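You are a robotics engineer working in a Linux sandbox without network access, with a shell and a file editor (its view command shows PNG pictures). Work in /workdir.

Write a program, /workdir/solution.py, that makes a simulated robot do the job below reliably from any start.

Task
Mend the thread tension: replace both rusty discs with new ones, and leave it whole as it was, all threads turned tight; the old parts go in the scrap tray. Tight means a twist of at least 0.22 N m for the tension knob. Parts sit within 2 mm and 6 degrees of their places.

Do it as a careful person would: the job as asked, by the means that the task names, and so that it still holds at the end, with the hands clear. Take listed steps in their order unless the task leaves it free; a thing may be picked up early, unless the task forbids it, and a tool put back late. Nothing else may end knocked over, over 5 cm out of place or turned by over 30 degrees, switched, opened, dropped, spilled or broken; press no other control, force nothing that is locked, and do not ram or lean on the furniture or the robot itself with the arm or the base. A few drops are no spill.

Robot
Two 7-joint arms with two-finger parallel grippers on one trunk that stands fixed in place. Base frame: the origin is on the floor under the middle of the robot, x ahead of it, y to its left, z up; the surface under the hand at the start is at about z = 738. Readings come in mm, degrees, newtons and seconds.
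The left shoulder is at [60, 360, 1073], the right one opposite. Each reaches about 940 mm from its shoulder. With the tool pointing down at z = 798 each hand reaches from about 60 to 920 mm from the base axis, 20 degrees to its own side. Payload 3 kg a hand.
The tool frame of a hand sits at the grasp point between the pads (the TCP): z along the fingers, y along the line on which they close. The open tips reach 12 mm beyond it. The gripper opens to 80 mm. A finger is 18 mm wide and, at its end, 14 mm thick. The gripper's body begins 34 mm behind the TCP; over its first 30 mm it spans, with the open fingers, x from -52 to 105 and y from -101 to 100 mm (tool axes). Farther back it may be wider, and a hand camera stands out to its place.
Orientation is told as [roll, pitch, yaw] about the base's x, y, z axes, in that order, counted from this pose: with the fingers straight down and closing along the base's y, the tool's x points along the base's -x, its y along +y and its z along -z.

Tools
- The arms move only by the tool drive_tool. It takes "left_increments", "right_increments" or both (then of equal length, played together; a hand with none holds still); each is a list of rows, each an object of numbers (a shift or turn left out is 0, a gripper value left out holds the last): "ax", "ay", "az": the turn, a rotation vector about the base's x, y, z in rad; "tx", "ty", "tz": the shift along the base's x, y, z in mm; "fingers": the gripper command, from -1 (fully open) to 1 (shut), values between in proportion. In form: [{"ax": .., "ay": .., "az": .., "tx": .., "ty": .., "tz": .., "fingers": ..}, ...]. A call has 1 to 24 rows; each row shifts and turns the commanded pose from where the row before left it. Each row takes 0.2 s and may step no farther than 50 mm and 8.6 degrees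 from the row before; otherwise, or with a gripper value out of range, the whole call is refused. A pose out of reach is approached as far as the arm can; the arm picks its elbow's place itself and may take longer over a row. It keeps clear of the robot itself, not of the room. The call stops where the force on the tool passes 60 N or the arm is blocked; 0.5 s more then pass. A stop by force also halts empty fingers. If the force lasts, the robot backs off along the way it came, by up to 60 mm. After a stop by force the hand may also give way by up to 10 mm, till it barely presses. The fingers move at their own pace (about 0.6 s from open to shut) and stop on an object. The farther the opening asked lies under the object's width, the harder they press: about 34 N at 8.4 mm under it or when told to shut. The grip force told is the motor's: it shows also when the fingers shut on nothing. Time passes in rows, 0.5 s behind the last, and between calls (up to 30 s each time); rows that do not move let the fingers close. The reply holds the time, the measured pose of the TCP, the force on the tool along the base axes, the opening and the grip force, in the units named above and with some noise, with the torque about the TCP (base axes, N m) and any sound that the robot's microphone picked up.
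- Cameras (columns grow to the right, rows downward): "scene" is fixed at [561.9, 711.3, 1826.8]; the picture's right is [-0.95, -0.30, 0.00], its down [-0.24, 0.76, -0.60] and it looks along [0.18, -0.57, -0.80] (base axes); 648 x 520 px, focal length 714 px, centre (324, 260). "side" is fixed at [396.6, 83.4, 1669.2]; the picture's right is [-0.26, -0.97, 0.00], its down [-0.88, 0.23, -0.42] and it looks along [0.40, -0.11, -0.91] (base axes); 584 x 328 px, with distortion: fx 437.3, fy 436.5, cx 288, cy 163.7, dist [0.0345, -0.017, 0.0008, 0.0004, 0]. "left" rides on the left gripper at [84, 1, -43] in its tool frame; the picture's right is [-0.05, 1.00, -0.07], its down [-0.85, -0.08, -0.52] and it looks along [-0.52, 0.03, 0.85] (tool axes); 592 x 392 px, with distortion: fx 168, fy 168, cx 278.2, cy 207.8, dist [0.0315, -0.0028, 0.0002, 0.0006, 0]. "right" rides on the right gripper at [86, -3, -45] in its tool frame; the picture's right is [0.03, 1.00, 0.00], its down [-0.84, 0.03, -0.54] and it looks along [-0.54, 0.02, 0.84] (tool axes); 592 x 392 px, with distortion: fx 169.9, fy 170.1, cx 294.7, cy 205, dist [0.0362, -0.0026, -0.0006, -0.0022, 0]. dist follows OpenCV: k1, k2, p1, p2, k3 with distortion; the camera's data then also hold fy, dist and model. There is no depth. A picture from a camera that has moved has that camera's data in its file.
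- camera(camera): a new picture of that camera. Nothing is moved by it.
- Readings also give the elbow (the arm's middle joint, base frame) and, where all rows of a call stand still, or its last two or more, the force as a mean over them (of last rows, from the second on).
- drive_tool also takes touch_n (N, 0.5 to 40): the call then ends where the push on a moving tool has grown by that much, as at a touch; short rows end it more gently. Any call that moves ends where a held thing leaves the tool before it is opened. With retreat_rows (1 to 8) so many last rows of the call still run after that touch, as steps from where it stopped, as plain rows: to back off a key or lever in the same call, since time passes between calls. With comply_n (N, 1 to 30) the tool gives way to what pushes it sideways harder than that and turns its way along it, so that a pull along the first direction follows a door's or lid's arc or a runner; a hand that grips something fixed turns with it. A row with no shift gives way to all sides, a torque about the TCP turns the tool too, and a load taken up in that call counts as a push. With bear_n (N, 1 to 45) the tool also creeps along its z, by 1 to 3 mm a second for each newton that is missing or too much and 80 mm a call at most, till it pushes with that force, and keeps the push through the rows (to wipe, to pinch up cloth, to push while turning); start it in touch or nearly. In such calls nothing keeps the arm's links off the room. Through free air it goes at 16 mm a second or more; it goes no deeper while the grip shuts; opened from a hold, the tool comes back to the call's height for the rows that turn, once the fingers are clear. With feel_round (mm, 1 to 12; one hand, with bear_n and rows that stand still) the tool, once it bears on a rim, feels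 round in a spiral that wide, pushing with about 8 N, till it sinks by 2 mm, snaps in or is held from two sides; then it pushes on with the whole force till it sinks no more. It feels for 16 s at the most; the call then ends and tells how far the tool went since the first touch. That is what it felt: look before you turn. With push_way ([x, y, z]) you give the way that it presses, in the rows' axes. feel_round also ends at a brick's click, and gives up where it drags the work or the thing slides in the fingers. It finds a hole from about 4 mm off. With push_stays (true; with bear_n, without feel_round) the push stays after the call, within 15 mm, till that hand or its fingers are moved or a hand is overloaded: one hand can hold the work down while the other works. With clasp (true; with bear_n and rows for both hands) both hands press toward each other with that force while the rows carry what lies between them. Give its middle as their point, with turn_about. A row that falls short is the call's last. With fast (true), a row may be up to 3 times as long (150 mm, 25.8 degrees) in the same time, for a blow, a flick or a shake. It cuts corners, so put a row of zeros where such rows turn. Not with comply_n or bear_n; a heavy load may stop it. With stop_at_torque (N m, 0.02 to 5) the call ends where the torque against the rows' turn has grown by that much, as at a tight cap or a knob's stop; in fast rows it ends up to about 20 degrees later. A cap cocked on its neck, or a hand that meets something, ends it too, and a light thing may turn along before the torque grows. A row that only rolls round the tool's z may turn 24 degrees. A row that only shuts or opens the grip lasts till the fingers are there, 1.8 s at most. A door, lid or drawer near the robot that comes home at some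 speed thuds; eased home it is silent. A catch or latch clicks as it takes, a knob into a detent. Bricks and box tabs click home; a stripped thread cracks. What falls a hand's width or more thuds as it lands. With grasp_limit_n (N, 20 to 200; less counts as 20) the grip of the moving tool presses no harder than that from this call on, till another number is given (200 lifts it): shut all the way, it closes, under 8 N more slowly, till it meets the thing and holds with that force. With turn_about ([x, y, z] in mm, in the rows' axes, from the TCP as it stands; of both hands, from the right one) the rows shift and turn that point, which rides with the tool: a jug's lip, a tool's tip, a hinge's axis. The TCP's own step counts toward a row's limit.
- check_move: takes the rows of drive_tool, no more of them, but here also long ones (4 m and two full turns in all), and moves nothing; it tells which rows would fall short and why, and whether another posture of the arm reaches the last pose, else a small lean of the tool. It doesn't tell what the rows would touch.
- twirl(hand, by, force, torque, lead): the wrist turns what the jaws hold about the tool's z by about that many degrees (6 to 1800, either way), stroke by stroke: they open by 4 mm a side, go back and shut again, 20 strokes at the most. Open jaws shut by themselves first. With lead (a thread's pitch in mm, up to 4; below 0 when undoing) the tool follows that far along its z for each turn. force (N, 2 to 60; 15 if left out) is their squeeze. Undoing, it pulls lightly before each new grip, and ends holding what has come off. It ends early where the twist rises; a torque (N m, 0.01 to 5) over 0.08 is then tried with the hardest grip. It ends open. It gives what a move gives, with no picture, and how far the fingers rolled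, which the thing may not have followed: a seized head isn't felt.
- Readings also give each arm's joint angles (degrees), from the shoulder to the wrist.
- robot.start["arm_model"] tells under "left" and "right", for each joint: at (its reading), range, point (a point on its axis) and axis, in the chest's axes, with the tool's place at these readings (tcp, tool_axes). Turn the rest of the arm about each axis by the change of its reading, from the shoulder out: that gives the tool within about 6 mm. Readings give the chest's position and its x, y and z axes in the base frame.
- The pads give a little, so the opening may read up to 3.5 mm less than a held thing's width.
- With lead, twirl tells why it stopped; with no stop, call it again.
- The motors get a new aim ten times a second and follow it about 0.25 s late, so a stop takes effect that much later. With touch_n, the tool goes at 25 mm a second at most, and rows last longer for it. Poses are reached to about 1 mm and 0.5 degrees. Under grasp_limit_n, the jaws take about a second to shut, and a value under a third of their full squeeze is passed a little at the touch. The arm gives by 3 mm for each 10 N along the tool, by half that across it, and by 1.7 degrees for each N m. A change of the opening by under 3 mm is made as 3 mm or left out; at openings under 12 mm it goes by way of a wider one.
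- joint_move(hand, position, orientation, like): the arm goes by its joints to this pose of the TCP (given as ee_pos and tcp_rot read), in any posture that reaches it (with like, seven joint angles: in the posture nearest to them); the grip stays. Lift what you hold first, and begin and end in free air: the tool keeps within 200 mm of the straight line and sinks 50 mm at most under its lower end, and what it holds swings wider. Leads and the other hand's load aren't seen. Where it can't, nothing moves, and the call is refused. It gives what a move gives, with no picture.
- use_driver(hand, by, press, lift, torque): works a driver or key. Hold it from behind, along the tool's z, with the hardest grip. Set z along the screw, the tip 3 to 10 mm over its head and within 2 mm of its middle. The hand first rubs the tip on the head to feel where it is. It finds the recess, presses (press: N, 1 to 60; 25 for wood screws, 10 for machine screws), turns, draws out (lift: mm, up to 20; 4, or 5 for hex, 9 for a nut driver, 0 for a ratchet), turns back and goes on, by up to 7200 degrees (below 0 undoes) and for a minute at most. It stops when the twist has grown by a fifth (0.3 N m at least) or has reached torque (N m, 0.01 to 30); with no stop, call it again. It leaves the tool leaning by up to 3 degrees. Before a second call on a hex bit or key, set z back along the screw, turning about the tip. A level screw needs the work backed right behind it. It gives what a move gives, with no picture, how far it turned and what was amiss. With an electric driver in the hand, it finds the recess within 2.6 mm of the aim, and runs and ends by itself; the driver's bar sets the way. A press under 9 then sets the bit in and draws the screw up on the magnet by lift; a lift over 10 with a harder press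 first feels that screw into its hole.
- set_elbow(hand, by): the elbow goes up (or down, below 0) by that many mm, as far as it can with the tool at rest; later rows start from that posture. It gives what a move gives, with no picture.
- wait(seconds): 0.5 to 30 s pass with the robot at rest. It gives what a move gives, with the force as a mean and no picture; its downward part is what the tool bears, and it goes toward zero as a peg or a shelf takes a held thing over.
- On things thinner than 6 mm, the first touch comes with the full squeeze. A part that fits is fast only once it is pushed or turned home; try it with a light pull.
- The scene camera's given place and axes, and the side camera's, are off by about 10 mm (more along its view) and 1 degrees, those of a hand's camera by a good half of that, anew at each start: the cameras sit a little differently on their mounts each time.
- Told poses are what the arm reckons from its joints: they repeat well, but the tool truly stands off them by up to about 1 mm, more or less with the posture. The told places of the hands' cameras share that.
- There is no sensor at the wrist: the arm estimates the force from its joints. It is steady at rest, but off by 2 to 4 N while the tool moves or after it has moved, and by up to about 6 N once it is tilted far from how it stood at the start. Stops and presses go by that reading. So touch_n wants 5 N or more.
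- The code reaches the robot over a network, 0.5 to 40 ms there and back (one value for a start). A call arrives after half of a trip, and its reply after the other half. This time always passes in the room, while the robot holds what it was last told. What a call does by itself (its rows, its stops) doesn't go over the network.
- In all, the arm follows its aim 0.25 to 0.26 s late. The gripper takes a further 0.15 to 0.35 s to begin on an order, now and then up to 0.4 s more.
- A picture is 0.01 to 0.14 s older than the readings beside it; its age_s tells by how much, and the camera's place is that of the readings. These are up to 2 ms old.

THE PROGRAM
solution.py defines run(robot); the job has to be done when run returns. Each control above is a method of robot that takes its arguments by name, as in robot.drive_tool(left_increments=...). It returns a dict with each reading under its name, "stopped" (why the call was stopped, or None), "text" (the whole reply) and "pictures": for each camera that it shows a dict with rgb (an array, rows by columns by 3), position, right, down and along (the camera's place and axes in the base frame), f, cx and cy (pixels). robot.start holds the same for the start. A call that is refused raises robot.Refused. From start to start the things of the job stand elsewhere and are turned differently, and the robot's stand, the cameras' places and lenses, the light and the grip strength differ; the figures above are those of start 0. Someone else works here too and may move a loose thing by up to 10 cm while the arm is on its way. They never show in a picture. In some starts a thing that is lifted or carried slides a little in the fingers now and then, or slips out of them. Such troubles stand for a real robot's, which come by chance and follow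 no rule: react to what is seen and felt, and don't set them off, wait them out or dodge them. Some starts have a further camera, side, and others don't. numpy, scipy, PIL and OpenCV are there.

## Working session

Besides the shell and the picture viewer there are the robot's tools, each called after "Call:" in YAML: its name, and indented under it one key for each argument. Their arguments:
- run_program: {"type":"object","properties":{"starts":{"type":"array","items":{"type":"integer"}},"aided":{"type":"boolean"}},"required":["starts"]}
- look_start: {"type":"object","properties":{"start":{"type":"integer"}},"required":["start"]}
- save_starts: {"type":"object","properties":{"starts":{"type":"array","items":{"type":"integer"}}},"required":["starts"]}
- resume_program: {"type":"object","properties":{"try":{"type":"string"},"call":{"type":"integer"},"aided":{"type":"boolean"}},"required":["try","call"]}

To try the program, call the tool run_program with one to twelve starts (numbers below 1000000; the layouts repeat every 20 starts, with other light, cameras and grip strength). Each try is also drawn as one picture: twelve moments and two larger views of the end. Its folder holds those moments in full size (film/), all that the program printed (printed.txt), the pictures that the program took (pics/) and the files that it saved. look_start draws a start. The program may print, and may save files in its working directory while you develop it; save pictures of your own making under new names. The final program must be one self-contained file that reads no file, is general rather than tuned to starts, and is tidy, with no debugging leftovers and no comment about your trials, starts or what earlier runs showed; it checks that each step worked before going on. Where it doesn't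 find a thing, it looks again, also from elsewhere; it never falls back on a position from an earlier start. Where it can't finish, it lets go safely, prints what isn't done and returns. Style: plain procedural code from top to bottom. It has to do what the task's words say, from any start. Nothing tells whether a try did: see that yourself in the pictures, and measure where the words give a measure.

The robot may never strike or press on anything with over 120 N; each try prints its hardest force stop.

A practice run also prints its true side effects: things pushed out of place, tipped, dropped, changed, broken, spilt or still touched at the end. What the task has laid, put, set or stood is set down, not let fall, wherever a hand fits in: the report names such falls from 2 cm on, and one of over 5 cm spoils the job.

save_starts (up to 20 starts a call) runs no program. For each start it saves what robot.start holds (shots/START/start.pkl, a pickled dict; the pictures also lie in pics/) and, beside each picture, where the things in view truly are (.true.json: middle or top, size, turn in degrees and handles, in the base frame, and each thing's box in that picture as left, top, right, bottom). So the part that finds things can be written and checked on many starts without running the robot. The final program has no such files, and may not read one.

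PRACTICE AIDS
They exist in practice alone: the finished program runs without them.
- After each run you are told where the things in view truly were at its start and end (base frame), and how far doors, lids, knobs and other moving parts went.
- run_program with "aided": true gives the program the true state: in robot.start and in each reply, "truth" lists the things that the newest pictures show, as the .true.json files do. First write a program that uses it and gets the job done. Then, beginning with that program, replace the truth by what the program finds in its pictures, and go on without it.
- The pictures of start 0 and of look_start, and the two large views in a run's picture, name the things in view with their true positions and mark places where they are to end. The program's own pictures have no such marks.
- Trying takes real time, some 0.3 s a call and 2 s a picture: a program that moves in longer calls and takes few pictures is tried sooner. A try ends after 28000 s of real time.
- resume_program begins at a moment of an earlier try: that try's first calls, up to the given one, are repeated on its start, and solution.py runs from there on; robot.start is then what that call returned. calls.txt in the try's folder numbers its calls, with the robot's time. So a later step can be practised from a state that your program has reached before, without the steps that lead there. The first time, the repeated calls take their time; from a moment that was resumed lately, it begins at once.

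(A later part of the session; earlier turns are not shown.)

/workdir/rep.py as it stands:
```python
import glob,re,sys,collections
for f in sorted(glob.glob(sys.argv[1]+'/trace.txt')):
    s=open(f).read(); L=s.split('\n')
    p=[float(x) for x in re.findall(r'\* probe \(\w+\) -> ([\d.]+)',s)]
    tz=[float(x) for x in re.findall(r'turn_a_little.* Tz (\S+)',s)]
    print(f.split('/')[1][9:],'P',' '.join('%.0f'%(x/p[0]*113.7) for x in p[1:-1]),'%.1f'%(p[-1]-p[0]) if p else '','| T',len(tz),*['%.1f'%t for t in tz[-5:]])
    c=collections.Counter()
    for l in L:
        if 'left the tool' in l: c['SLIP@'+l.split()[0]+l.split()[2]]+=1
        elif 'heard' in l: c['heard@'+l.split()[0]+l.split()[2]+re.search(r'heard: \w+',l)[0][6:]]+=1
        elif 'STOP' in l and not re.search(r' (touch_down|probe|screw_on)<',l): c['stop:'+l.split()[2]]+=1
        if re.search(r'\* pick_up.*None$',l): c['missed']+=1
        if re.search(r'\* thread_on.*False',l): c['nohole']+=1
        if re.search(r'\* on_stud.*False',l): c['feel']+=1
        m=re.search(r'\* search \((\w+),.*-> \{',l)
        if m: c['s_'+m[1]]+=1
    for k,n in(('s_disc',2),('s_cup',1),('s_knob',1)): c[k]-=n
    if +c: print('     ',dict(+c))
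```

```bash
cd /workdir && sed -n 1,420p solution.py
```

```text
"""Mend the thread tension: change both rusty discs for new ones and screw the knob tight.

Lengths are in mm and angles in degrees. A "height" is counted from the table top.
"""
import cv2
import numpy as np
from scipy.ndimage import binary_closing, binary_fill_holes
from scipy.spatial.transform import Rotation

HANDS = ("left", "right")
SIDE = {"left": 1, "right": -1}
ANGLES = ("yaw", "lean", "tilt", "roll")
TOOL_DOWN = np.diag([-1.0, 1.0, -1.0])
TIP = 12.0          # the finger tips beyond the TCP
PALM = 32.5         # how far the TCP can sink below something that stands under the palm
TABLE = 738.0       # z of the table top, to about a centimetre
CELL = 5            # grain of the map of the table
TIGHT = 0.22        # N m
PAD = (9.6, 9.2, 8.1)  # outer corner of a finger pad in tool axes; y is counted from its face

# Proportions of the tension. They are multiplied by the scale that is measured at the start.
RADIUS = {"knob": 14.3, "cup": 12.5, "spring": 9.5, "disc": 15.0, "rusty": 15.0}
TALL = {"knob": 22.0, "cup": 8.3, "spring": 24.0, "disc": 3.75, "rusty": 3.75}
PEG_SEAT = 19.0
PLATE_TOP = 44.5
POST_TOP = 56.3
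DISCS_TOP = 63.7
SPRING_TOP = 91.9
STUD_TOP = 101.7
KNOB_TOP = 113.7

# The larger things: material, height of the outline, length, width.
FIXTURES = {"base": ("green", 6, 130, 65), "tray": ("brown", 16, 130, 103), "board": ("brown", 7, 133, 65)}

# How the parts look: material, least width of the patch, rims (radius, height), trusted half of the outline.
LOOKS = {
    "knob": ("steel", 12, ((14, 0), (14, 17), (11.5, 22)), "far"),
    "disc": ("steel", 12, ((15, 2.5), (15, 3)), None),
    "cup": ("brass", 1.5, ((11.8, 1), (11.8, 8)), "near"),
    "spring": ("coils", 8, ((9, 1), (9, 23)), None),
    "rusty": ("rust", 6, ((15, 1), (15, 5)), "end"),
}

bot = None          # the robot
now = {}            # its latest readings
aim = {}            # for each hand: the commanded pose
eye = {}            # for each hand: the measured place of its camera in tool axes
table = {}          # for each hand: z of the table top as that arm reckons it
stud = {}           # for each hand: xy of the stud as that arm reckons it
job = {}            # what else has been found out about the work


# ---------------------------------------------------------------- moving

def position(hand):
    return np.array(now[hand + "_ee_pos"], float)


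def orientation(hand):
    return Rotation.from_euler("xyz", now[hand + "_tcp_rot"], degrees=True).as_matrix() @ TOOL_DOWN


def height_of(hand):
    return position(hand)[2] - table[hand]


def gap(hand):
    return now[hand + "_finger_gap"]


def is_pushed(hand):
    return np.linalg.norm(now[hand + "_force"]) > 10


def distance(a, b):
    return float(np.linalg.norm(np.subtract(a[:2], b[:2])))


def attitude(yaw, lean, tilt=0, roll=0):
    """Tool axes: the fingers roll sideways, lean forward and turn about the vertical; then all that tilts forward."""
    turned = Rotation.from_euler("xyz", [roll, -lean, yaw], degrees=True)
    return (Rotation.from_euler("y", -tilt, degrees=True) * turned).as_matrix() @ TOOL_DOWN


def row(shift, twist):
    return dict(zip(("tx", "ty", "tz", "ax", "ay", "az"), np.r_[shift, twist].tolist()))


def drive(hand, rows, **limits):
    """Play the rows. False if the robot stopped early."""
    for first in range(0, len(rows), 24):
        now.update(bot.drive_tool(**{hand + "_increments": rows[first:first + 24]}, **limits))
        if now["stopped"]:
            return False
    return True


def aim_here(hand):
    """Take the measured pose for the commanded one."""
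    roll, pitch, yaw = now[hand + "_tcp_rot"]
    aim[hand] = {"point": position(hand), "yaw": yaw, "lean": -pitch, "tilt": 0, "roll": roll}


def aimed_angles(hand):
    return np.array([aim[hand][name] for name in ANGLES], float)


def move(hand, xy=None, height=None, yaw=None, lean=None, tilt=None, step=40, turn=8, opening=None, still=0, **limits):
    """Go straight to a pose; what is left out stays as it is. False if the robot stopped early."""
    point = aim[hand]["point"].copy()
    if xy is not None:
        point[:2] = xy[:2]
    if height is not None:
        point[2] = table[hand] + height
    shift = point - aim[hand]["point"]
    begin = aimed_angles(hand)
    end = np.array([old if new is None else new for old, new in zip(begin, (yaw, lean, tilt, 0))])
    count = int(np.ceil(max(1, np.linalg.norm(shift) / step, abs(end - begin).sum() / turn)))
    axes = [attitude(*angles) for angles in np.linspace(begin, end, count + 1)]
    rows = [row(shift / count, Rotation.from_matrix(new @ old.T).as_rotvec()) for old, new in zip(axes, axes[1:])]
    if opening is not None:
        rows[0]["fingers"] = 1 - opening / 40
    aim[hand].update(zip(ANGLES, end), point=point)
    if drive(hand, rows + [{}] * still, **limits):
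        return True
    if np.allclose(begin, end, atol=1):
        aim[hand]["point"] = position(hand)
    else:
        aim_here(hand)
    return False


def settle(hand):
    """In free air, correct the command until the measured pose is the wanted one."""
    for _ in range(3):
        shift = aim[hand]["point"] - position(hand)
        twist = Rotation.from_matrix(attitude(*aimed_angles(hand)) @ orientation(hand).T).as_rotvec()
        error = max(np.linalg.norm(shift), 2 * np.degrees(np.linalg.norm(twist)))
        if is_pushed(hand) or not 1 < error < 20:
            return
        drive(hand, [row((1 - 0.5 / error) * shift, (1 - 0.5 / error) * twist / max(1, error / 16))])


def touch_down(hand, height):
    """Sink slowly, at most to height. True if something was met; as the force is noisy, it must be met twice."""
    met = np.inf
    while not move(hand, height=height, step=2, touch_n=6):
        if met - height_of(hand) < 1.5:
            return True
        met = height_of(hand)
        move(hand, height=met + 7)
    return False


def set_fingers(hand, opening):
    for _ in range(2):
        if drive(hand, [{"fingers": 1 - opening / 40}, {}, {}]):
            break
    return gap(hand)


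def clear_height():
    """Height of the TCP at which the hand and its load pass over everything."""
    return KNOB_TOP * job["scale"] + 35


def least_lean(hand, xy, height, yaw=0):
    """The smallest lean of the tool with which the arm gets there; 90 if none will do."""
    to_shoulder = np.array([60 - xy[0], 360 * SIDE[hand] - xy[1], 1073 - table[hand] - height])
    for lean in range(40):
        along = to_shoulder @ attitude(yaw, lean)[:, 2]
        if np.hypot(along + 207, np.sqrt(to_shoulder @ to_shoulder - along ** 2) - 88) < 712:
            return lean
    return 90


def park(hand):
    rest = (420, 450 * SIDE[hand])
    if distance(position(hand), rest) > 10:
        move(hand, height=max(height_of(hand), 200))
        move(hand, rest, 300, yaw=0, lean=0, tilt=0)


def travel(hand, xy, yaw=0, lean=None, tilt=0, height=0, step=40, opening=None):
    """With the other arm out of the way, rise clear of everything and go over xy."""
    for other in HANDS:
        if other != hand:
            park(other)
    height = max(height, clear_height())
    if lean is None:
        lean = least_lean(hand, xy, TIP)
    if height_of(hand) < clear_height() - 2 and not move(hand, height=clear_height(), step=step):
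        return False
    if not move(hand, xy, height, yaw, lean, tilt, step, opening=opening, still=0 if opening is None else 3):
        return False
    settle(hand)
    return True


# ---------------------------------------------------------------- seeing

def project(view, rays):
    """Pixel (column, row) at which each of the rays from the camera shows."""
    return cv2.projectPoints(rays @ view["axes"].T, np.zeros(3), np.zeros(3), view["lens"], view["dist"])[0][:, 0]


def to_pixels(view, xy, height):
    """Pixel of each of the points at that height, and which of them are in sight."""
    rays = np.c_[xy, np.full(len(xy), height)] - view["place"]
    pixels = project(view, rays)
    inside = np.clip(pixels, 0, np.array(view["rays"].shape[1::-1]) - 1)
    in_sight = (inside == pixels).all(1) & (rays @ view["axes"][2] > 0.414 * np.linalg.norm(rays, axis=1))
    return np.rint(inside).astype(int), in_sight


def to_plane(view, pixels, height):
    """xy at which the rays through the pixels (column, row) meet the level plane at that height."""
    rays = view["rays"][pixels[:, 1], pixels[:, 0]]
    return view["place"][:2] + rays[:, :2] * (height - view["place"][2]) / np.minimum(rays[:, 2:], -0.05)


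def grid(centre, half, pitch):
    steps = np.arange(-half, half + 1, pitch)
    return np.stack(np.meshgrid(steps, steps), -1).reshape(-1, 2) + np.asarray(centre[:2], float)


def brush(view, width):
    """A round kernel that is as wide in the picture as that many mm on the table."""
    size = 1 + 2 * int(width / 2 * view["lens"][0, 0] / view["place"][2])
    return cv2.getStructuringElement(cv2.MORPH_ELLIPSE, (size, size))


def coils(view, light):
    """Small dark things with their gaps filled, cut out at half of their contrast to what is round them."""
    solid = cv2.morphologyEx(light, cv2.MORPH_OPEN, brush(view, 5))
    depth = cv2.morphologyEx(solid, cv2.MORPH_BLACKHAT, brush(view, 32))
    deepest = cv2.dilate(cv2.blur(depth, brush(view, 14).shape), brush(view, 32))
    return (depth > deepest / 2) & (deepest > 0.4)


def look(hand):
    """Take a picture with the hand's camera and sort its pixels by material.

    Colours are judged as logarithms against the table's, which cancels light, shade and colour cast.
    """
    picture = bot.camera(camera=hand)["pictures"][hand]
    eye.setdefault(hand, (picture["position"] - position(hand)) @ orientation(hand))
    place = position(hand) + orientation(hand) @ eye[hand]
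    axes = np.array([picture["right"], picture["down"], picture["along"]], float)
    lens = np.array([[picture["f"], 0, picture["cx"]], [0, picture.get("fy", picture["f"]), picture["cy"]], [0, 0, 1]])
    dist = np.array(picture.get("dist", np.zeros(5)), float)
    rows, columns = picture["rgb"].shape[:2]
    pixels = np.stack(np.meshgrid(np.arange(columns), np.arange(rows)), -1).astype(float)
    flat = cv2.undistortPoints(pixels.reshape(-1, 1, 2), lens, dist).reshape(rows, columns, 2)
    rays = np.dstack([flat, np.ones((rows, columns))]) @ axes
    view = {"place": place - np.array([0, 0, table[hand]]), "axes": axes, "lens": lens, "dist": dist, "rays": rays}

    red, green, blue = np.log(cv2.GaussianBlur(picture["rgb"].astype(np.float32), (0, 0), 1) + 8).transpose(2, 0, 1)
    near, in_sight = to_pixels(view, grid((max(place[0], 480), place[1]), 160, 8), 0)
    u, v = near[in_sight].T
    light, reddish, yellowish = (c - np.median(c[v, u]) for c in ((red + green + blue) / 3, red - green, green - blue))
    warm = reddish + yellowish
    hue = reddish / np.maximum(warm, 0.1)
    in_tool = rays @ orientation(hand)
    before_fingers = in_tool[..., 2] > -0.76 * in_tool[..., 0]
    view.update({
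        "light": light, "warm": warm, "hue": hue,
        "whole": cv2.erode(before_fingers.astype(np.uint8), np.ones((7, 7)), borderValue=0) > 0,
        "bare": (abs(reddish) < 0.08) & (abs(yellowish) < 0.08) & (warm < 0.08) & (light > -0.6) & before_fingers,
        "steel": binary_fill_holes((warm > 0.08) & (reddish > 0)) & (warm < 0.45) & (reddish > -0.1),
        "green": (reddish < -0.13) & (light < -0.3),
        "brown": warm > 0.45,
        "brass": (warm > 0.45) | ((warm > 55 / view["place"][2]) & (light < -0.5)),
        "rust": (warm > 0.45) & (hue > 0.4),
        "dark": binary_fill_holes(binary_closing((light < -0.75) & (reddish > -0.08) & (warm < 0.45), iterations=2)),
        "coils": coils(view, light) & (reddish > -0.1) & (warm < 0.45),
    })
    update_map(view)
    return view


def update_map(view):
    """Note where the table is bare, and where the tension's base, the tray and the peg board stand."""
    pixels, in_sight = to_pixels(view, job["cells"], 0)
    u, v = pixels.T
    in_sight &= view["whole"][v, u]
    job["bare"][in_sight] = cv2.medianBlur(view["bare"].astype(np.uint8), 7)[v, u][in_sight]
    for name in FIXTURES:
        footprint = find_box(view, name)
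        if footprint is None:
            continue
        if name not in job or (name != "base" and distance(footprint.mean(0), view["place"]) < view["place"][2]):
            job[name] = footprint


def outlines(view, material, smooth):
    """Convex outlines, as pixels, of the patches that are wholly in sight and over about smooth mm wide."""
    mask = cv2.morphologyEx(view[material].astype(np.uint8), cv2.MORPH_OPEN, brush(view, smooth))
    contours = cv2.findContours(mask, cv2.RETR_EXTERNAL, cv2.CHAIN_APPROX_SIMPLE)[0]
    hulls = [cv2.convexHull(contour)[:, 0] for contour in contours]
    return [hull for hull in hulls if cv2.contourArea(hull) > 40 and view["whole"][hull[:, 1], hull[:, 0]].all()]


def share(view, material, xy, height=0):
    """The share of the points that show this material."""
    pixels, in_sight = to_pixels(view, xy, height)
    return float(np.mean(view[material][pixels[:, 1], pixels[:, 0]] & in_sight))


def patch_colour(view, outline):
    """Warmth and hue of the warmer half of the patch within the outline."""
    patch = cv2.fillConvexPoly(np.zeros(view["hue"].shape, np.uint8), outline, 1) > 0
    patch &= view["warm"] >= min(0.45, np.median(view["warm"][patch]))
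    return np.median(view["warm"][patch]), np.median(view["hue"][patch])


def circle(count):
    angles = np.arange(count) * 2 * np.pi / count
    return np.c_[np.cos(angles), np.sin(angles)]


def find_box(view, name):
    """Footprint (four corners) of the tension's base, the tray or the peg board; None if it isn't seen."""
    material, height, length, width = FIXTURES[name]
    found, least = None, 0.55
    for outline in outlines(view, material, 4.5):
        if material == "brown":
            warm, hue = patch_colour(view, outline)
            if (hue < 0.14 + 0.2 * warm) != (name == "tray"):
                continue
        box = cv2.minAreaRect(to_plane(view, outline, height).astype(np.float32))
        misfit = abs(np.log(max(box[1]) / length)) + abs(np.log(min(box[1]) / width))
        filled = share(view, material, grid(box[0], 25, 5), height) > 0.15
        if misfit < least and filled and share(view, "bare", box[0] + 0.7 * length * circle(36)) > 0.3:
            found, least = cv2.boxPoints(box), misfit
    return found


def body(rims, seat=0, heading=None):
    """Points round the rims of a part that stands on the seat, or lies on it with its axis along heading."""
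    points = np.vstack([np.c_[radius * circle(36), np.full(36, height)] for radius, height in rims]) * job["scale"]
    if heading is not None:
        points[:, 2] -= points[[0, -1], 2].mean()
        points = Rotation.from_euler("yz", [90, heading], degrees=True).apply(points)
        points[:, 2] -= points[:, 2].min()
    return points + (0, 0, seat)


def fit_body(view, outline, points, half=None):
    """xy at which the body shows that outline, and how badly it fits there. Only one half may be trusted."""
    camera, level = view["place"], points[:, 2].mean()
    seen = to_plane(view, outline, level)
    xy = seen.mean(0)
    normals = circle(36)
    if half == "end" or (half and distance(xy, camera) > 0.35 * camera[2]):
        way = {"near": camera[:2] - xy, "far": xy - camera[:2], "end": np.linalg.svd(seen - xy)[2][0]}[half]
        normals = normals[normals @ way / np.linalg.norm(way) > -0.25]
    terms = np.c_[normals, np.ones(len(normals))]
    weights = np.ones(len(normals))
    for _ in range(8):
        shown = camera[:2] + (points[:, :2] + xy - camera[:2]) * (level - camera[2]) / (points[:, 2:] - camera[2])
        excess = (seen @ normals.T).max(0) - (shown @ normals.T).max(0)
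        change = np.linalg.lstsq(terms * weights[:, None], excess * weights, rcond=None)[0]
        errors = terms @ change - excess
        weights = 1 / np.hypot(1, errors / 0.4)
        xy = xy + change[:2]
    return xy, float(np.mean(abs(errors)) + abs(change[2]) / 2)


def hole_depth(view, xy, height):
    """How much darker than its surroundings the darkest spot near that point is."""
    (u, v), (ring_u, ring_v) = (to_pixels(view, p, height)[0].T for p in (grid(xy, 2, 1), xy + 8 * circle(24)))
    return np.percentile(view["light"][ring_v, ring_u], 25) - view["light"][v, u].min()


def find_stack(view, near, within):
    """xy of the stud, from the rusty discs on it; None if they aren't seen."""
    for outline in outlines(view, "brown", 3):
        xy, misfit = fit_body(view, outline, body([(15, POST_TOP + 1), (15, DISCS_TOP - 1)]), "near")
        if distance(xy, near) < within and misfit < 2.5:
            job.setdefault("middle hue", patch_colour(view, outline)[1])  # between brass and rust
            return xy
    return None


def inside(name, xy):
    """How deep the point lies in the footprint of the base, the tray or the board; below 0 outside."""
    return cv2.pointPolygonTest(job[name], (float(xy[0]), float(xy[1])), True)


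def on_table(view, xy):
    """Whether a thing seen at xy has table round it, rather than floor, board or leaflet."""
    around = [p for p in xy + 35 * circle(36) if all(inside(name, p) < -12 for name in FIXTURES)]
    if len(around) < 4 or xy[0] > max(job[name][:, 0].max() for name in FIXTURES) + 20:
        return False
    return inside("board", xy) < 0 and share(view, "bare", around) > 0.5


def judge(view, outline, kind):
    """Where and how a part of that kind would lie to show that outline, and how badly it fits."""
    scale = job["scale"]
    _, _, rims, half = LOOKS[kind]
    name, height = ("board", PEG_SEAT * scale) if kind == "disc" else ("base", PLATE_TOP * scale)
    seat = height if inside(name, to_plane(view, outline, height).mean(0)) > 5 else 0
    xy, misfit = fit_body(view, outline, body(rims, seat), half)
    hole = hole_depth(view, xy, seat + TALL[kind] * scale)
    part = {"xy": xy, "seat": seat, "misfit": misfit, "upright": True, "heading": None}
    if kind in ("cup", "rusty"):
        redder = patch_colour(view, outline)[1] - job["middle hue"]
        part["misfit"] += 20 * max(0, redder if kind == "cup" else -redder)
    elif kind == "disc":
        part["misfit"] += 0 if seat else 5 * max(0, 0.35 - hole)
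    elif kind == "knob" and hole > 0.8:
        part["upright"] = False
    else:
        for heading in range(-180, 180, 10):
            xy, misfit = fit_body(view, outline, body(rims, seat, heading))
            if 0.65 * misfit < part["misfit"]:  # a lying part fits its model less well
                part.update(xy=xy, misfit=0.65 * misfit, upright=False, heading=heading)
    return part
```

```bash
cd /workdir && sed -n 420,999p solution.py
```

```text
    return part


def find_parts(view, kind):
    """All loose parts of that kind in the picture, except rusty discs that are in the tray."""
    rival = {"disc": "knob", "cup": "rusty", "rusty": "cup"}.get(kind, kind)
    parts = []
    for outline in outlines(view, *LOOKS[kind][:2]):
        spread = to_plane(view, outline, 10)
        if distance(spread.mean(0), view["place"]) > 1.5 * view["place"][2] or np.ptp(spread, axis=0).max() > 80:
            continue
        part = judge(view, outline, kind)
        xy = part["xy"]
        if kind == "spring" and share(view, "dark", grid(xy, 6, 2), 12) < 0.2:
            continue
        if part["seat"] > 0:
            likely = kind in ("rusty", "disc") and distance(xy, stud["left"]) > 18
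        elif inside("tray", xy) > 8:
            likely = kind not in ("rusty", "cup")
        else:
            likely = (on_table(view, xy)
                      and (kind in ("cup", "spring") or share(view, "dark", xy + 9 * circle(12), TALL[kind]) < 0.6)
                      and part["misfit"] < judge(view, outline, rival)["misfit"] + 1)
        if likely and part["misfit"] < 3:
            parts.append(part)
    return parts


# ---------------------------------------------------------------- getting to know the table

def survey():
    """Look the table over from high above until the tension, the tray and the peg board have all been seen."""
    places = ((520, 60), (330, 120), (330, -120), (540, -100), (460, -280), (460, 280), (620, 220), (620, -220))
    for count, xy in enumerate(places):
        travel(nearest_hand(xy), xy, height=290)
        look(nearest_hand(xy))
        if count >= 3 and all(name in job for name in FIXTURES):
            return
    raise RuntimeError("the tension, the scrap tray or the peg board was not found")


def free_spot(near, room):
    """The place closest to near with that much bare table all round, on this side of the tension."""
    cells, size = job["cells"], int(np.sqrt(len(job["cells"])))
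    clearance = CELL * cv2.distanceTransform(job["bare"].reshape(size, size), cv2.DIST_L2, 5).ravel()
    shortfall = np.maximum(room - clearance, 0) + np.maximum(cells[:, 0] - job["base"].mean(0)[0] + 150, 0)
    return cells[np.argmin(np.linalg.norm(cells - near, axis=1) + 100 * shortfall)]


def pad_rays(hand):
    """For both fingers: the corner where the dark pad meets the light finger at the tip, and the camera's ray to it.

    Both are in tool axes. A corner that isn't seen is left out.
    """
    view = look(hand)
    ys, zs = np.meshgrid(np.arange(-25, 25, 0.2), np.arange(-35, 35, 0.2))
    sightings = []
    for side in (-1, 1):
        corner = np.array([PAD[0], side * (gap(hand) / 2 + PAD[1]), PAD[2]])
        rays = corner + np.dstack([0 * ys, side * ys, zs]) - eye[hand]
        pixels = project(view, rays.reshape(-1, 3) @ orientation(hand).T).reshape(*ys.shape, 2)
        light = cv2.remap(view["light"], pixels.astype(np.float32), None, cv2.INTER_LINEAR, None, cv2.BORDER_REPLICATE)
        tip_edge = np.roll(cv2.blur(np.gradient(light, axis=0), (21, 7)), 18, axis=1)
        outer_edge = np.roll(cv2.blur(np.gradient(light, axis=1), (7, 15)), 14, axis=0)
        sharpness = np.sqrt(np.maximum(tip_edge, 0) * np.maximum(outer_edge, 0))
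        sharpness[:20] = sharpness[:, :20] = 0
        if sharpness.max() > 0.035:
            sharpness[zs < zs[sharpness > 0.035].max() - 3] = 0
            ray = rays.reshape(-1, 3)[sharpness.argmax()]
            sightings.append((corner, ray / np.linalg.norm(ray)))
    return sightings


def calibrate(hand):
    """Feel the height of the table, and work out where the camera sits from how it sees the pads."""
    for y in (150, 40, 260):
        travel(hand, free_spot((420, y * SIDE[hand]), 110), opening=24)
        move(hand, height=45)
        if not touch_down(hand, -20) or abs(position(hand)[2] - TIP - TABLE) > 17:
            continue
        table[hand] = position(hand)[2] - TIP
        move(hand, height=24)
        sightings = []
        for opening in (24, 76):
            set_fingers(hand, opening)
            sightings += pad_rays(hand)
        if len(sightings) < 2:
            continue
        across = np.vstack([np.eye(3) - np.outer(ray, ray) for _, ray in sightings])
        offsets = np.hstack([corner - (corner @ ray) * ray for corner, ray in sightings])
        place = np.linalg.lstsq(across, offsets, rcond=None)[0]
        if np.abs(across @ place - offsets).max() < 1.5:
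            eye[hand] = place
            return
    if table[hand] == TABLE:
        raise RuntimeError("the %s hand did not feel the table" % hand)
    print("The %s camera does not show the pads; going on with its told place." % hand)


def nearest_hand(xy):
    return "left" if xy[1] > 0 else "right"


def probe(hand):
    """Height of the topmost part on the stud, felt with the finger tips on either side of the stud."""
    travel(hand, stud[hand], lean=30, opening=13)
    touch_down(hand, (POST_TOP - 8) * job["scale"] + TIP)
    top = height_of(hand) - 15
    move(hand, height=clear_height(), step=20)
    return top


def find_tension():
    """Find the stud and the size of the tension. Returns the hand that is to work on it."""
    middle = job["base"].mean(0)
    hand = nearest_hand(middle)
    for shift in ((0, 0), (-30, 40), (-30, -40)):
        travel(hand, middle + shift, opening=70)
        view = look(hand)
        xy = find_stack(view, middle, 45)
        if xy is not None:
            stud[hand] = xy
            job["scale"] = probe(hand) / KNOB_TOP
            xy = find_stack(view, middle, 45)
        if xy is not None:
            stud.update(left=xy, right=xy)
            return hand
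    raise RuntimeError("the rusty discs were not seen")


# ---------------------------------------------------------------- handling loose parts

def holding(hand, kind):
    """Whether the fingers stand as far apart as that part is wide."""
    return abs(gap(hand) + 1.3 - 2 * RADIUS[kind] * job["scale"]) < 3


def carry(hand, kind, xy, yaw=0, lean=None):
    """Bring the held part over xy. False if it slipped out on the way."""
    width = gap(hand)
    arrived = travel(hand, xy, yaw, lean, step=20)
    job["last place"][kind] = position(hand)[:2]
    return arrived and abs(gap(hand) - width) < 3


def let_go(hand):
    set_fingers(hand, min(max(gap(hand), 20) + 12, 46))
    move(hand, height=clear_height(), step=20)


def lift_off(hand, height):
    """Draw the gripped part straight up. False, with the hand open and clear, if it stayed behind."""
    if gap(hand) > 12 and move(hand, height=height, step=5, touch_n=20) and gap(hand) > 12:
        return True
    let_go(hand)
    return False


def set_down(hand):
    """Lower the held part until it stands, and leave it there."""
    move(hand, height=55, step=20)
    touch_down(hand, 0)
    let_go(hand)


def set_aside(hand, kind, yaw=0, lean=None):
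    """Put whatever is in the fingers on bare table before the tension."""
    for _ in range(3):
        if set_fingers(hand, 0) < 12:
            return
        if kind == "cup" and holding(hand, "spring"):
            kind = "spring"
        spot = free_spot(stud[hand] + (-180, {"knob": 80, "spring": -80}.get(kind, 0)), 60)
        if carry(hand, kind, spot):
            look(hand)
            if carry(hand, kind, free_spot(spot, 55), yaw, lean):
                set_down(hand)
                return


def tip_over(hand, kind):
    """Set the held part down tilted so far that it tips onto its next side."""
    set_aside(hand, kind, 70 * SIDE[hand], -50)


def search(kind, doubtful=()):
    """Look for a loose part, first where it was last, then all over the table. None if it isn't seen.

    What is seen at the doubtful places counts only if there is nothing else.
    """
    last = job["last place"].get(kind, stud["left"] - (60, 0))
    x, y = stud["left"]
    seen = []
    for xy, height in ((last - (30, 0), 0), ((x - 120, y), 240), ((x - 30, y + 170), 180), ((400, 200), 240),
                       ((x - 30, y - 170), 180), ((400, -200), 240)):
        hand = min(HANDS, key=lambda h: (least_lean(h, xy, TIP), distance(position(h), xy)))
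        travel(hand, xy, height=height, opening=60)
        parts = sorted(find_parts(look(hand), kind), key=lambda part: part["misfit"] + distance(part["xy"], last) / 200)
        for part in parts:
            if all(distance(part["xy"], place) > 20 for place in doubtful):
                return part
        seen += parts
    return min(seen, key=lambda part: part["misfit"], default=None)


def look_closely(hand, kind, part, lean):
    """A near picture of the part, and the part as seen in it, or None. What can topple is seen from above."""
    xy = part["xy"] + (eye[hand][0] - 28 if kind in ("knob", "spring") else 0, 0)
    travel(hand, xy, lean=max(lean, least_lean(hand, xy, 100)), opening=2 * RADIUS[kind] * job["scale"] + 14)
    lowest = 105 if distance(xy, stud[hand]) < 140 or kind in ("knob", "spring") else 70
    move(hand, height=max(part["seat"] + 70 + 2 * aim[hand]["lean"], lowest), still=1)
    view = look(hand)
    parts = [seen for seen in find_parts(view, kind) if distance(seen["xy"], part["xy"]) < 30]
    return view, min(parts, key=lambda seen: distance(seen["xy"], part["xy"]), default=None)


def plan_grip(hand, view, kind, part, tried):
    """The yaw that leaves most room for the fingers, keeps the hand off the stud and hasn't failed yet."""
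    fingers = np.array([(x, side * (RADIUS[kind] + y)) for x in (-8, 0, 8) for y in (7, 14, 21) for side in (-1, 1)])
    costs = {}
    for yaw in range(-90, 91, 10):
        axes = attitude(yaw, 0)[:2, :2]
        behind, beside = (stud[hand] - part["xy"]) @ axes
        cost = abs(yaw) / 400 + 0.3 * sum(abs(yaw - other) < 25 for other in tried)
        cost += max(0, min(behind + 50, 125 - behind, 108 - abs(beside))) / 20
        cost += 10 * (least_lean(hand, part["xy"], part["seat"] + TIP, yaw) > most_lean(part))
        if part["seat"] == 0:
            cost -= share(view, "bare", part["xy"] + fingers @ axes.T)
        if part["heading"] is not None:
            cost += {0: 0, 90: 0.4}.get((yaw - part["heading"]) % 180, 100)
        costs[yaw] = cost
    return min(costs, key=costs.get)


def most_lean(part):
    """How far the hand may lean at that part before its body meets the table."""
    return 24 if part["seat"] else 13


def pick_up(hand, kind, part, yaw, lean):
    """Grip the part by its rim. Returns how far its foot is ahead of and above the TCP; None if it was missed."""
    foot = np.r_[part["xy"], part["seat"]]
    grip = foot + (0, 0, 2) - 8 * attitude(yaw, lean)[:, 2]
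    move(hand, grip, yaw=yaw, lean=lean)
    careful = {"step": 5, "touch_n": 8} if distance(foot, stud[hand]) < 130 else {}
    if not move(hand, height=foot[2] + 52, **careful):
        return None
    settle(hand)
    if part["seat"] == PEG_SEAT * job["scale"]:
        if not move(hand, height=grip[2], step=5, touch_n=8):
            return None
    else:
        if not move(hand, height=foot[2] + TIP + 10, step=5, touch_n=8) or not touch_down(hand, foot[2]):
            return None
        move(hand, height=height_of(hand) + (5 if kind == "knob" else 0.7))
    set_fingers(hand, 0)
    if part["heading"] is None and not holding(hand, kind):
        let_go(hand)
        return None
    hold = np.array([(position(hand) - foot) @ attitude(yaw, 0)[:, 0], 0, foot[2] - height_of(hand)])
    return hold if lift_off(hand, height_of(hand) + 20) else None


def fetch(kind, leans):
    """Find the part, stand it upright if need be, and pick it up.

    leans tells for each hand what lean it needs at the goal. A part that no fit hand reaches is first brought
    nearer by the other. Returns the hand and its hold as pick_up tells it; None if no such part is seen.
    """
    doubtful, tried = [], []
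    for _ in range(14):
        part = search(kind, doubtful)
        if part is None:
            return None
        limit = most_lean(part)
        reach = {h: least_lean(h, part["xy"], part["seat"] + TIP) for h in HANDS}
        hand = min(HANDS, key=lambda h: (reach[h] > limit, max(reach[h], leans[h]), h != job["hand"]))
        if reach[hand] > limit:
            raise RuntimeError("the %s lies out of reach" % kind)
        lean = max(reach[hand], leans[hand] if leans[hand] <= limit else 0)
        view, seen = look_closely(hand, kind, part, lean)
        if seen is None:
            doubtful.append(part["xy"])
            continue
        job["last place"][kind] = seen["xy"]
        yaw = plan_grip(hand, view, kind, seen, tried)
        lean = max(lean, least_lean(hand, seen["xy"], seen["seat"] + TIP, yaw))
        if distance(seen["xy"], stud[hand]) < 70:
            lean = limit
        hold = pick_up(hand, kind, seen, yaw, min(lean, limit) if seen["upright"] else 17)
        tried = tried + [yaw] if hold is None else []
        if hold is None:
            continue
        if not seen["upright"]:
            tip_over(hand, kind)
        elif leans[hand] > limit:
            set_aside(hand, kind)
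        else:
            return hand, hold
    raise RuntimeError("the %s could not be picked up" % kind)


# ---------------------------------------------------------------- taking apart

def unscrew(hand, top):
    """Turn the knob off in half turns, and end holding it."""
    tilt = least_lean(hand, stud[hand], top)
    travel(hand, stud[hand], lean=0, tilt=tilt, opening=48)
    move(hand, yaw=-90, turn=20)
    settle(hand)
    height = top - 8 * job["scale"]
    move(hand, height=height, step=5, touch_n=10)
    for stroke in range(30):
        set_fingers(hand, 0)
        if not holding(hand, "knob"):
            return
        before = position(hand)
        height += 0.5
        turned = move(hand, height=height, yaw=90, turn=20, still=2)
        after = position(hand)
        if turned and stroke < 5:
            stud.update(dict.fromkeys(HANDS, (before + after)[:2] / 2))
        elif turned:
            move(hand, height=height + 5, step=1.5, still=2)
            if position(hand)[2] - after[2] > 3:
                return
        move(hand, stud[hand], height, lean=0, tilt=tilt)
        set_fingers(hand, gap(hand) + 13)
        move(hand, yaw=-90, turn=20)
        settle(hand)
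    raise RuntimeError("the knob does not come off")


def take_off_knob(hand, top):
    unscrew(hand, top)
    if lift_off(hand, clear_height()):
        set_aside(hand, "knob")


def take_off_cup(hand):
    """Grip the cup just above the discs, and set it aside with the spring standing in it."""
    travel(hand, stud[hand], lean=least_lean(hand, stud[hand], STUD_TOP), opening=40)
    if move(hand, height=DISCS_TOP * job["scale"] + 1.3 + TIP, step=5, touch_n=8):
        settle(hand)
    set_fingers(hand, 0)
    if lift_off(hand, clear_height()):
        set_aside(hand, "cup")


def tray_pose(hand):
    """Where, and with what yaw and lean, this hand lays something into the tray."""
    xy, yaw = job["tray"].mean(0), 0
    if least_lean(hand, xy, 18) > 13:
        outward = (xy - (60, 360 * SIDE[hand])) / distance(xy, (60, 360 * SIDE[hand]))
        xy, yaw = xy - 12 * outward, np.clip(np.degrees(np.arcsin(outward[1])), -25, 25)
    return xy, yaw, least_lean(hand, xy, 18, yaw)


def lay_in_tray(hand):
    """Lay the held old disc or discs into the tray, or on the table if this arm doesn't reach the tray."""
    grip_lean = aim[hand]["lean"]
    for _ in range(3):
        seen_at, _, lean = tray_pose(hand)
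        if lean > 20 or not carry(hand, "rusty", seen_at, lean=least_lean(hand, seen_at, clear_height())):
            break
        look(hand)
        xy, yaw, lean = tray_pose(hand)
        if lean <= 20 and distance(xy, seen_at) < 30 and carry(hand, "rusty", xy, yaw, np.clip(grip_lean, lean, 20)):
            set_down(hand)
            return
    set_aside(hand, "rusty")


def take_off_discs(hand, top):
    """Grip the old discs together and scrap them. The hand leans, so that its palm passes beside the stud."""
    grip = np.r_[stud[hand], (POST_TOP * job["scale"] + top) / 2] - 7 * attitude(0, 30)[:, 2]
    travel(hand, grip, lean=30, opening=2 * RADIUS["rusty"] * job["scale"] + 11)
    move(hand, height=grip[2], step=5, touch_n=8)
    if height_of(hand) > grip[2] + 5:
        return
    set_fingers(hand, 0)
    if not holding(hand, "rusty"):
        let_go(hand)
    elif lift_off(hand, clear_height()):
        lay_in_tray(hand)


def take_apart(hand):
    """Take the topmost part off the stud, again and again, until the stud is bare. Returns the post's height."""
    top = KNOB_TOP * job["scale"]
    for _ in range(14):
        level = top / job["scale"]
        if abs(level - SPRING_TOP) < 4:
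            job["scale"] = top / SPRING_TOP  # surer than the knob, which may have sat short of tight
        if level > STUD_TOP:
            take_off_knob(hand, top)
        elif level > DISCS_TOP + 4:
            take_off_cup(hand)
        else:
            travel(hand, stud[hand], opening=60)
            if level < POST_TOP + 2 and find_stack(look(hand), stud[hand], 8) is None:
                return top
            take_off_discs(hand, top)
        top = probe(hand)
    raise RuntimeError("the stud could not be cleared")


def scrap_strays():
    """Bring rusty discs that lie outside the tray into it. True if none is left."""
    for _ in range(5):
        job["last place"]["rusty"] = stud[job["hand"]]
        try:
            held = fetch("rusty", {hand: tray_pose(hand)[2] - 7 for hand in HANDS})
        except RuntimeError:
            return False
        if held is None:
            return True
        lay_in_tray(held[0])
    return False


# ---------------------------------------------------------------- putting together

def on_stud(hand):
    """Whether the stud stands in the held part, which then can be shifted neither forward nor back."""
    xy, height = position(hand)[:2], height_of(hand) + 0.5
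    ends = []
    for shift in (2.5, -2.5):
        move(hand, xy + (shift, 0), height, step=2.5)
        ends.append(position(hand)[0])
    move(hand, (np.mean(ends), xy[1]))
    return ends[0] - ends[1] < 3.2


def thread_on(hand, hold):
    """Lower the held part onto the tip of the stud and feel for its hole. True once the stud is in it."""
    contact = STUD_TOP * job["scale"] - hold[2]
    move(hand, stud[hand] - hold[:2], contact + 10, step=20)
    settle(hand)
    if gap(hand) > 12:
        touch_down(hand, contact - 6)
    if gap(hand) < 12:
        return False
    if on_stud(hand):
        return True
    contact = height_of(hand)
    drive(hand, [{}] * 3, bear_n=8, feel_round=5, push_way=[0, 0, -1])
    aim_here(hand)
    return height_of(hand) < contact - 2 and on_stud(hand)


def fit(kind, seat):
    """Fetch the part and slide it down the stud. If the stud doesn't find its hole, it goes back on the table."""
    leans = {h: least_lean(h, stud[h], seat + TIP) if kind == "disc" or h == job["hand"] else 90 for h in HANDS}
    held = fetch(kind, leans)
    if held is None:
        raise RuntimeError("the %s was not found" % kind)
    hand, hold = held
    if carry(hand, kind, stud[hand], lean=aim[hand]["lean"]) and thread_on(hand, hold):
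        move(hand, height=max(seat - hold[2] - 3, STUD_TOP * job["scale"] - PALM + 0.5), step=3, touch_n=8)
        let_go(hand)
    elif lift_off(hand, clear_height()):
        set_aside(hand, kind)


def turn_a_little(hand):
    """Turn on by four degrees and tell the torque at rest."""
    move(hand, yaw=aim[hand]["yaw"] - 4, still=2)
    return now[hand + "_torque"][2]


def tighten(hand):
    """Grip the knob and turn it in small steps, never back. True if it was felt to be tight."""
    idle = np.mean([turn_a_little(hand) for _ in range(6)])
    set_fingers(hand, 0)
    twists = [0, 0]
    for _ in range(24):
        twists.append(turn_a_little(hand) - idle)
        if np.median(twists[-3:]) > 3 * TIGHT:
            return True
    return np.percentile(twists, 80) > 1.4 * TIGHT  # slipping fingers still drive it at each of its corners


def screw_on(hand, top):
    """Run the knob down in half turns until it resists, then tighten it. True if it ended tight."""
    height = top - 8 * job["scale"]
    tilt = least_lean(hand, stud[hand], top)
    travel(hand, stud[hand], lean=0, tilt=tilt, opening=46)
    move(hand, height=height, step=5, touch_n=10)
    resists = tight = False
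    for _ in range(26):
        move(hand, stud[hand], height, lean=0, tilt=tilt)
        move(hand, yaw=90, turn=20)
        settle(hand)
        if resists:
            resists, tight = False, tighten(hand)
        else:
            set_fingers(hand, 0)
            move(hand, height=height - 1.5)
            free = move(hand, height=height - 2, yaw=-90, turn=10, stop_at_torque=0.45)
            resists = not free or now[hand + "_torque"][2] > 0.28
            height = max(height - 0.5, (KNOB_TOP - 8) * job["scale"])
        if tight or not holding(hand, "knob"):
            break
        set_fingers(hand, gap(hand) + 13)
    let_go(hand)
    return tight


def put_together(hand, post):
    """Feel the height of the stack and do what comes next, again and again, until the knob is down and tight."""
    top, tight = post, False
    for _ in range(16):
        level = POST_TOP + (top - post) / job["scale"]
        if level < DISCS_TOP - 2:
            job["last place"]["disc"] = job["board"].mean(0)
            fit("disc", top)
        elif level < DISCS_TOP + 4:
            fit("cup", top)
        elif level < DISCS_TOP + TALL["cup"] + 4:
            fit("spring", top - TALL["cup"] / 2)
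        elif abs(level - SPRING_TOP) < 2.2:
            fit("knob", STUD_TOP * job["scale"] - 5)
        elif level < KNOB_TOP - 6:
            take_off_cup(hand)
        elif not tight:
            tight = screw_on(hand, top)
        elif level > KNOB_TOP + 2:
            tight = False
            take_off_knob(hand, top)
        else:
            return
        top = probe(hand)
    raise RuntimeError("the parts are not all back on the stud and tight")


# ---------------------------------------------------------------- the job

def stand_back():
    """Let go of what is still held, on the table if it has been lifted, and take both hands clear."""
    for hand in HANDS:
        aim_here(hand)
        if now[hand + "_finger_force"] > 10 and gap(hand) > 12:
            if height_of(hand) > clear_height() - 5:
                set_aside(hand, "part")
            let_go(hand)
    for hand in HANDS:
        park(hand)


def run(robot):
    global bot
    bot = robot
    now.update(robot.start)
    cells = grid((550, 0), 450, CELL)
    job.update({"scale": 1.07, "last place": {}, "cells": cells, "bare": np.zeros(len(cells), np.uint8)})
    for hand in HANDS:
        table[hand] = TABLE
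        aim_here(hand)

    post, scrapped, whole = None, False, False
    try:
        survey()
        for hand in HANDS:
            calibrate(hand)
        job["hand"] = find_tension()
        post = take_apart(job["hand"])
        scrapped = scrap_strays()
        put_together(job["hand"], post)
        whole = True
    except (RuntimeError, robot.Refused) as trouble:
        print("Stopped:", trouble)
    stand_back()

    if post is None:
        print("Not done: the rusty discs are not off the stud.")
    if not scrapped:
        print("Not done: the rusty discs are not both in the scrap tray.")
    if not whole:
        print("Not done: the tension is not whole and tight with two new discs.")
```

```bash
cd /workdir && ls runs/033_start103 && cat tq.py && cat last.sh
```

```text
calls.txt
film
film.png
log.pkl
pics
printed.txt
solution.py
trace.txt
import sys,re,glob
for d in sorted(glob.glob(sys.argv[1])):
    L=[l for l in open(d+'/trace.txt') if 'screw_on' in l and ' Tz ' in l]; o=[]
    for a,b in zip(L,L[1:]):
        if re.search(r' screw_on\S* 2 ',a) and 'set_fingers' in b:
            g=lambda l:float(re.search(r'Tz (\S+)',l)[1]); yaw=re.search(r', (\S+)\] F',a)[1]
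            o.append('%d:%d/%d'%(float(yaw),g(a)*100,g(b)*100))
    print(d[9:],' '.join(o[7:19]))
cd /workdir; date; python rep.py "$(ls -d runs/* | tail -1 | cut -c1-8)*" | sed -E "s/'stop:fit<put_together': [0-9],? ?//; s/'stop:thread_on<fit<put_together': [0-9],? ?//" | grep -v '^ *{}$'
```

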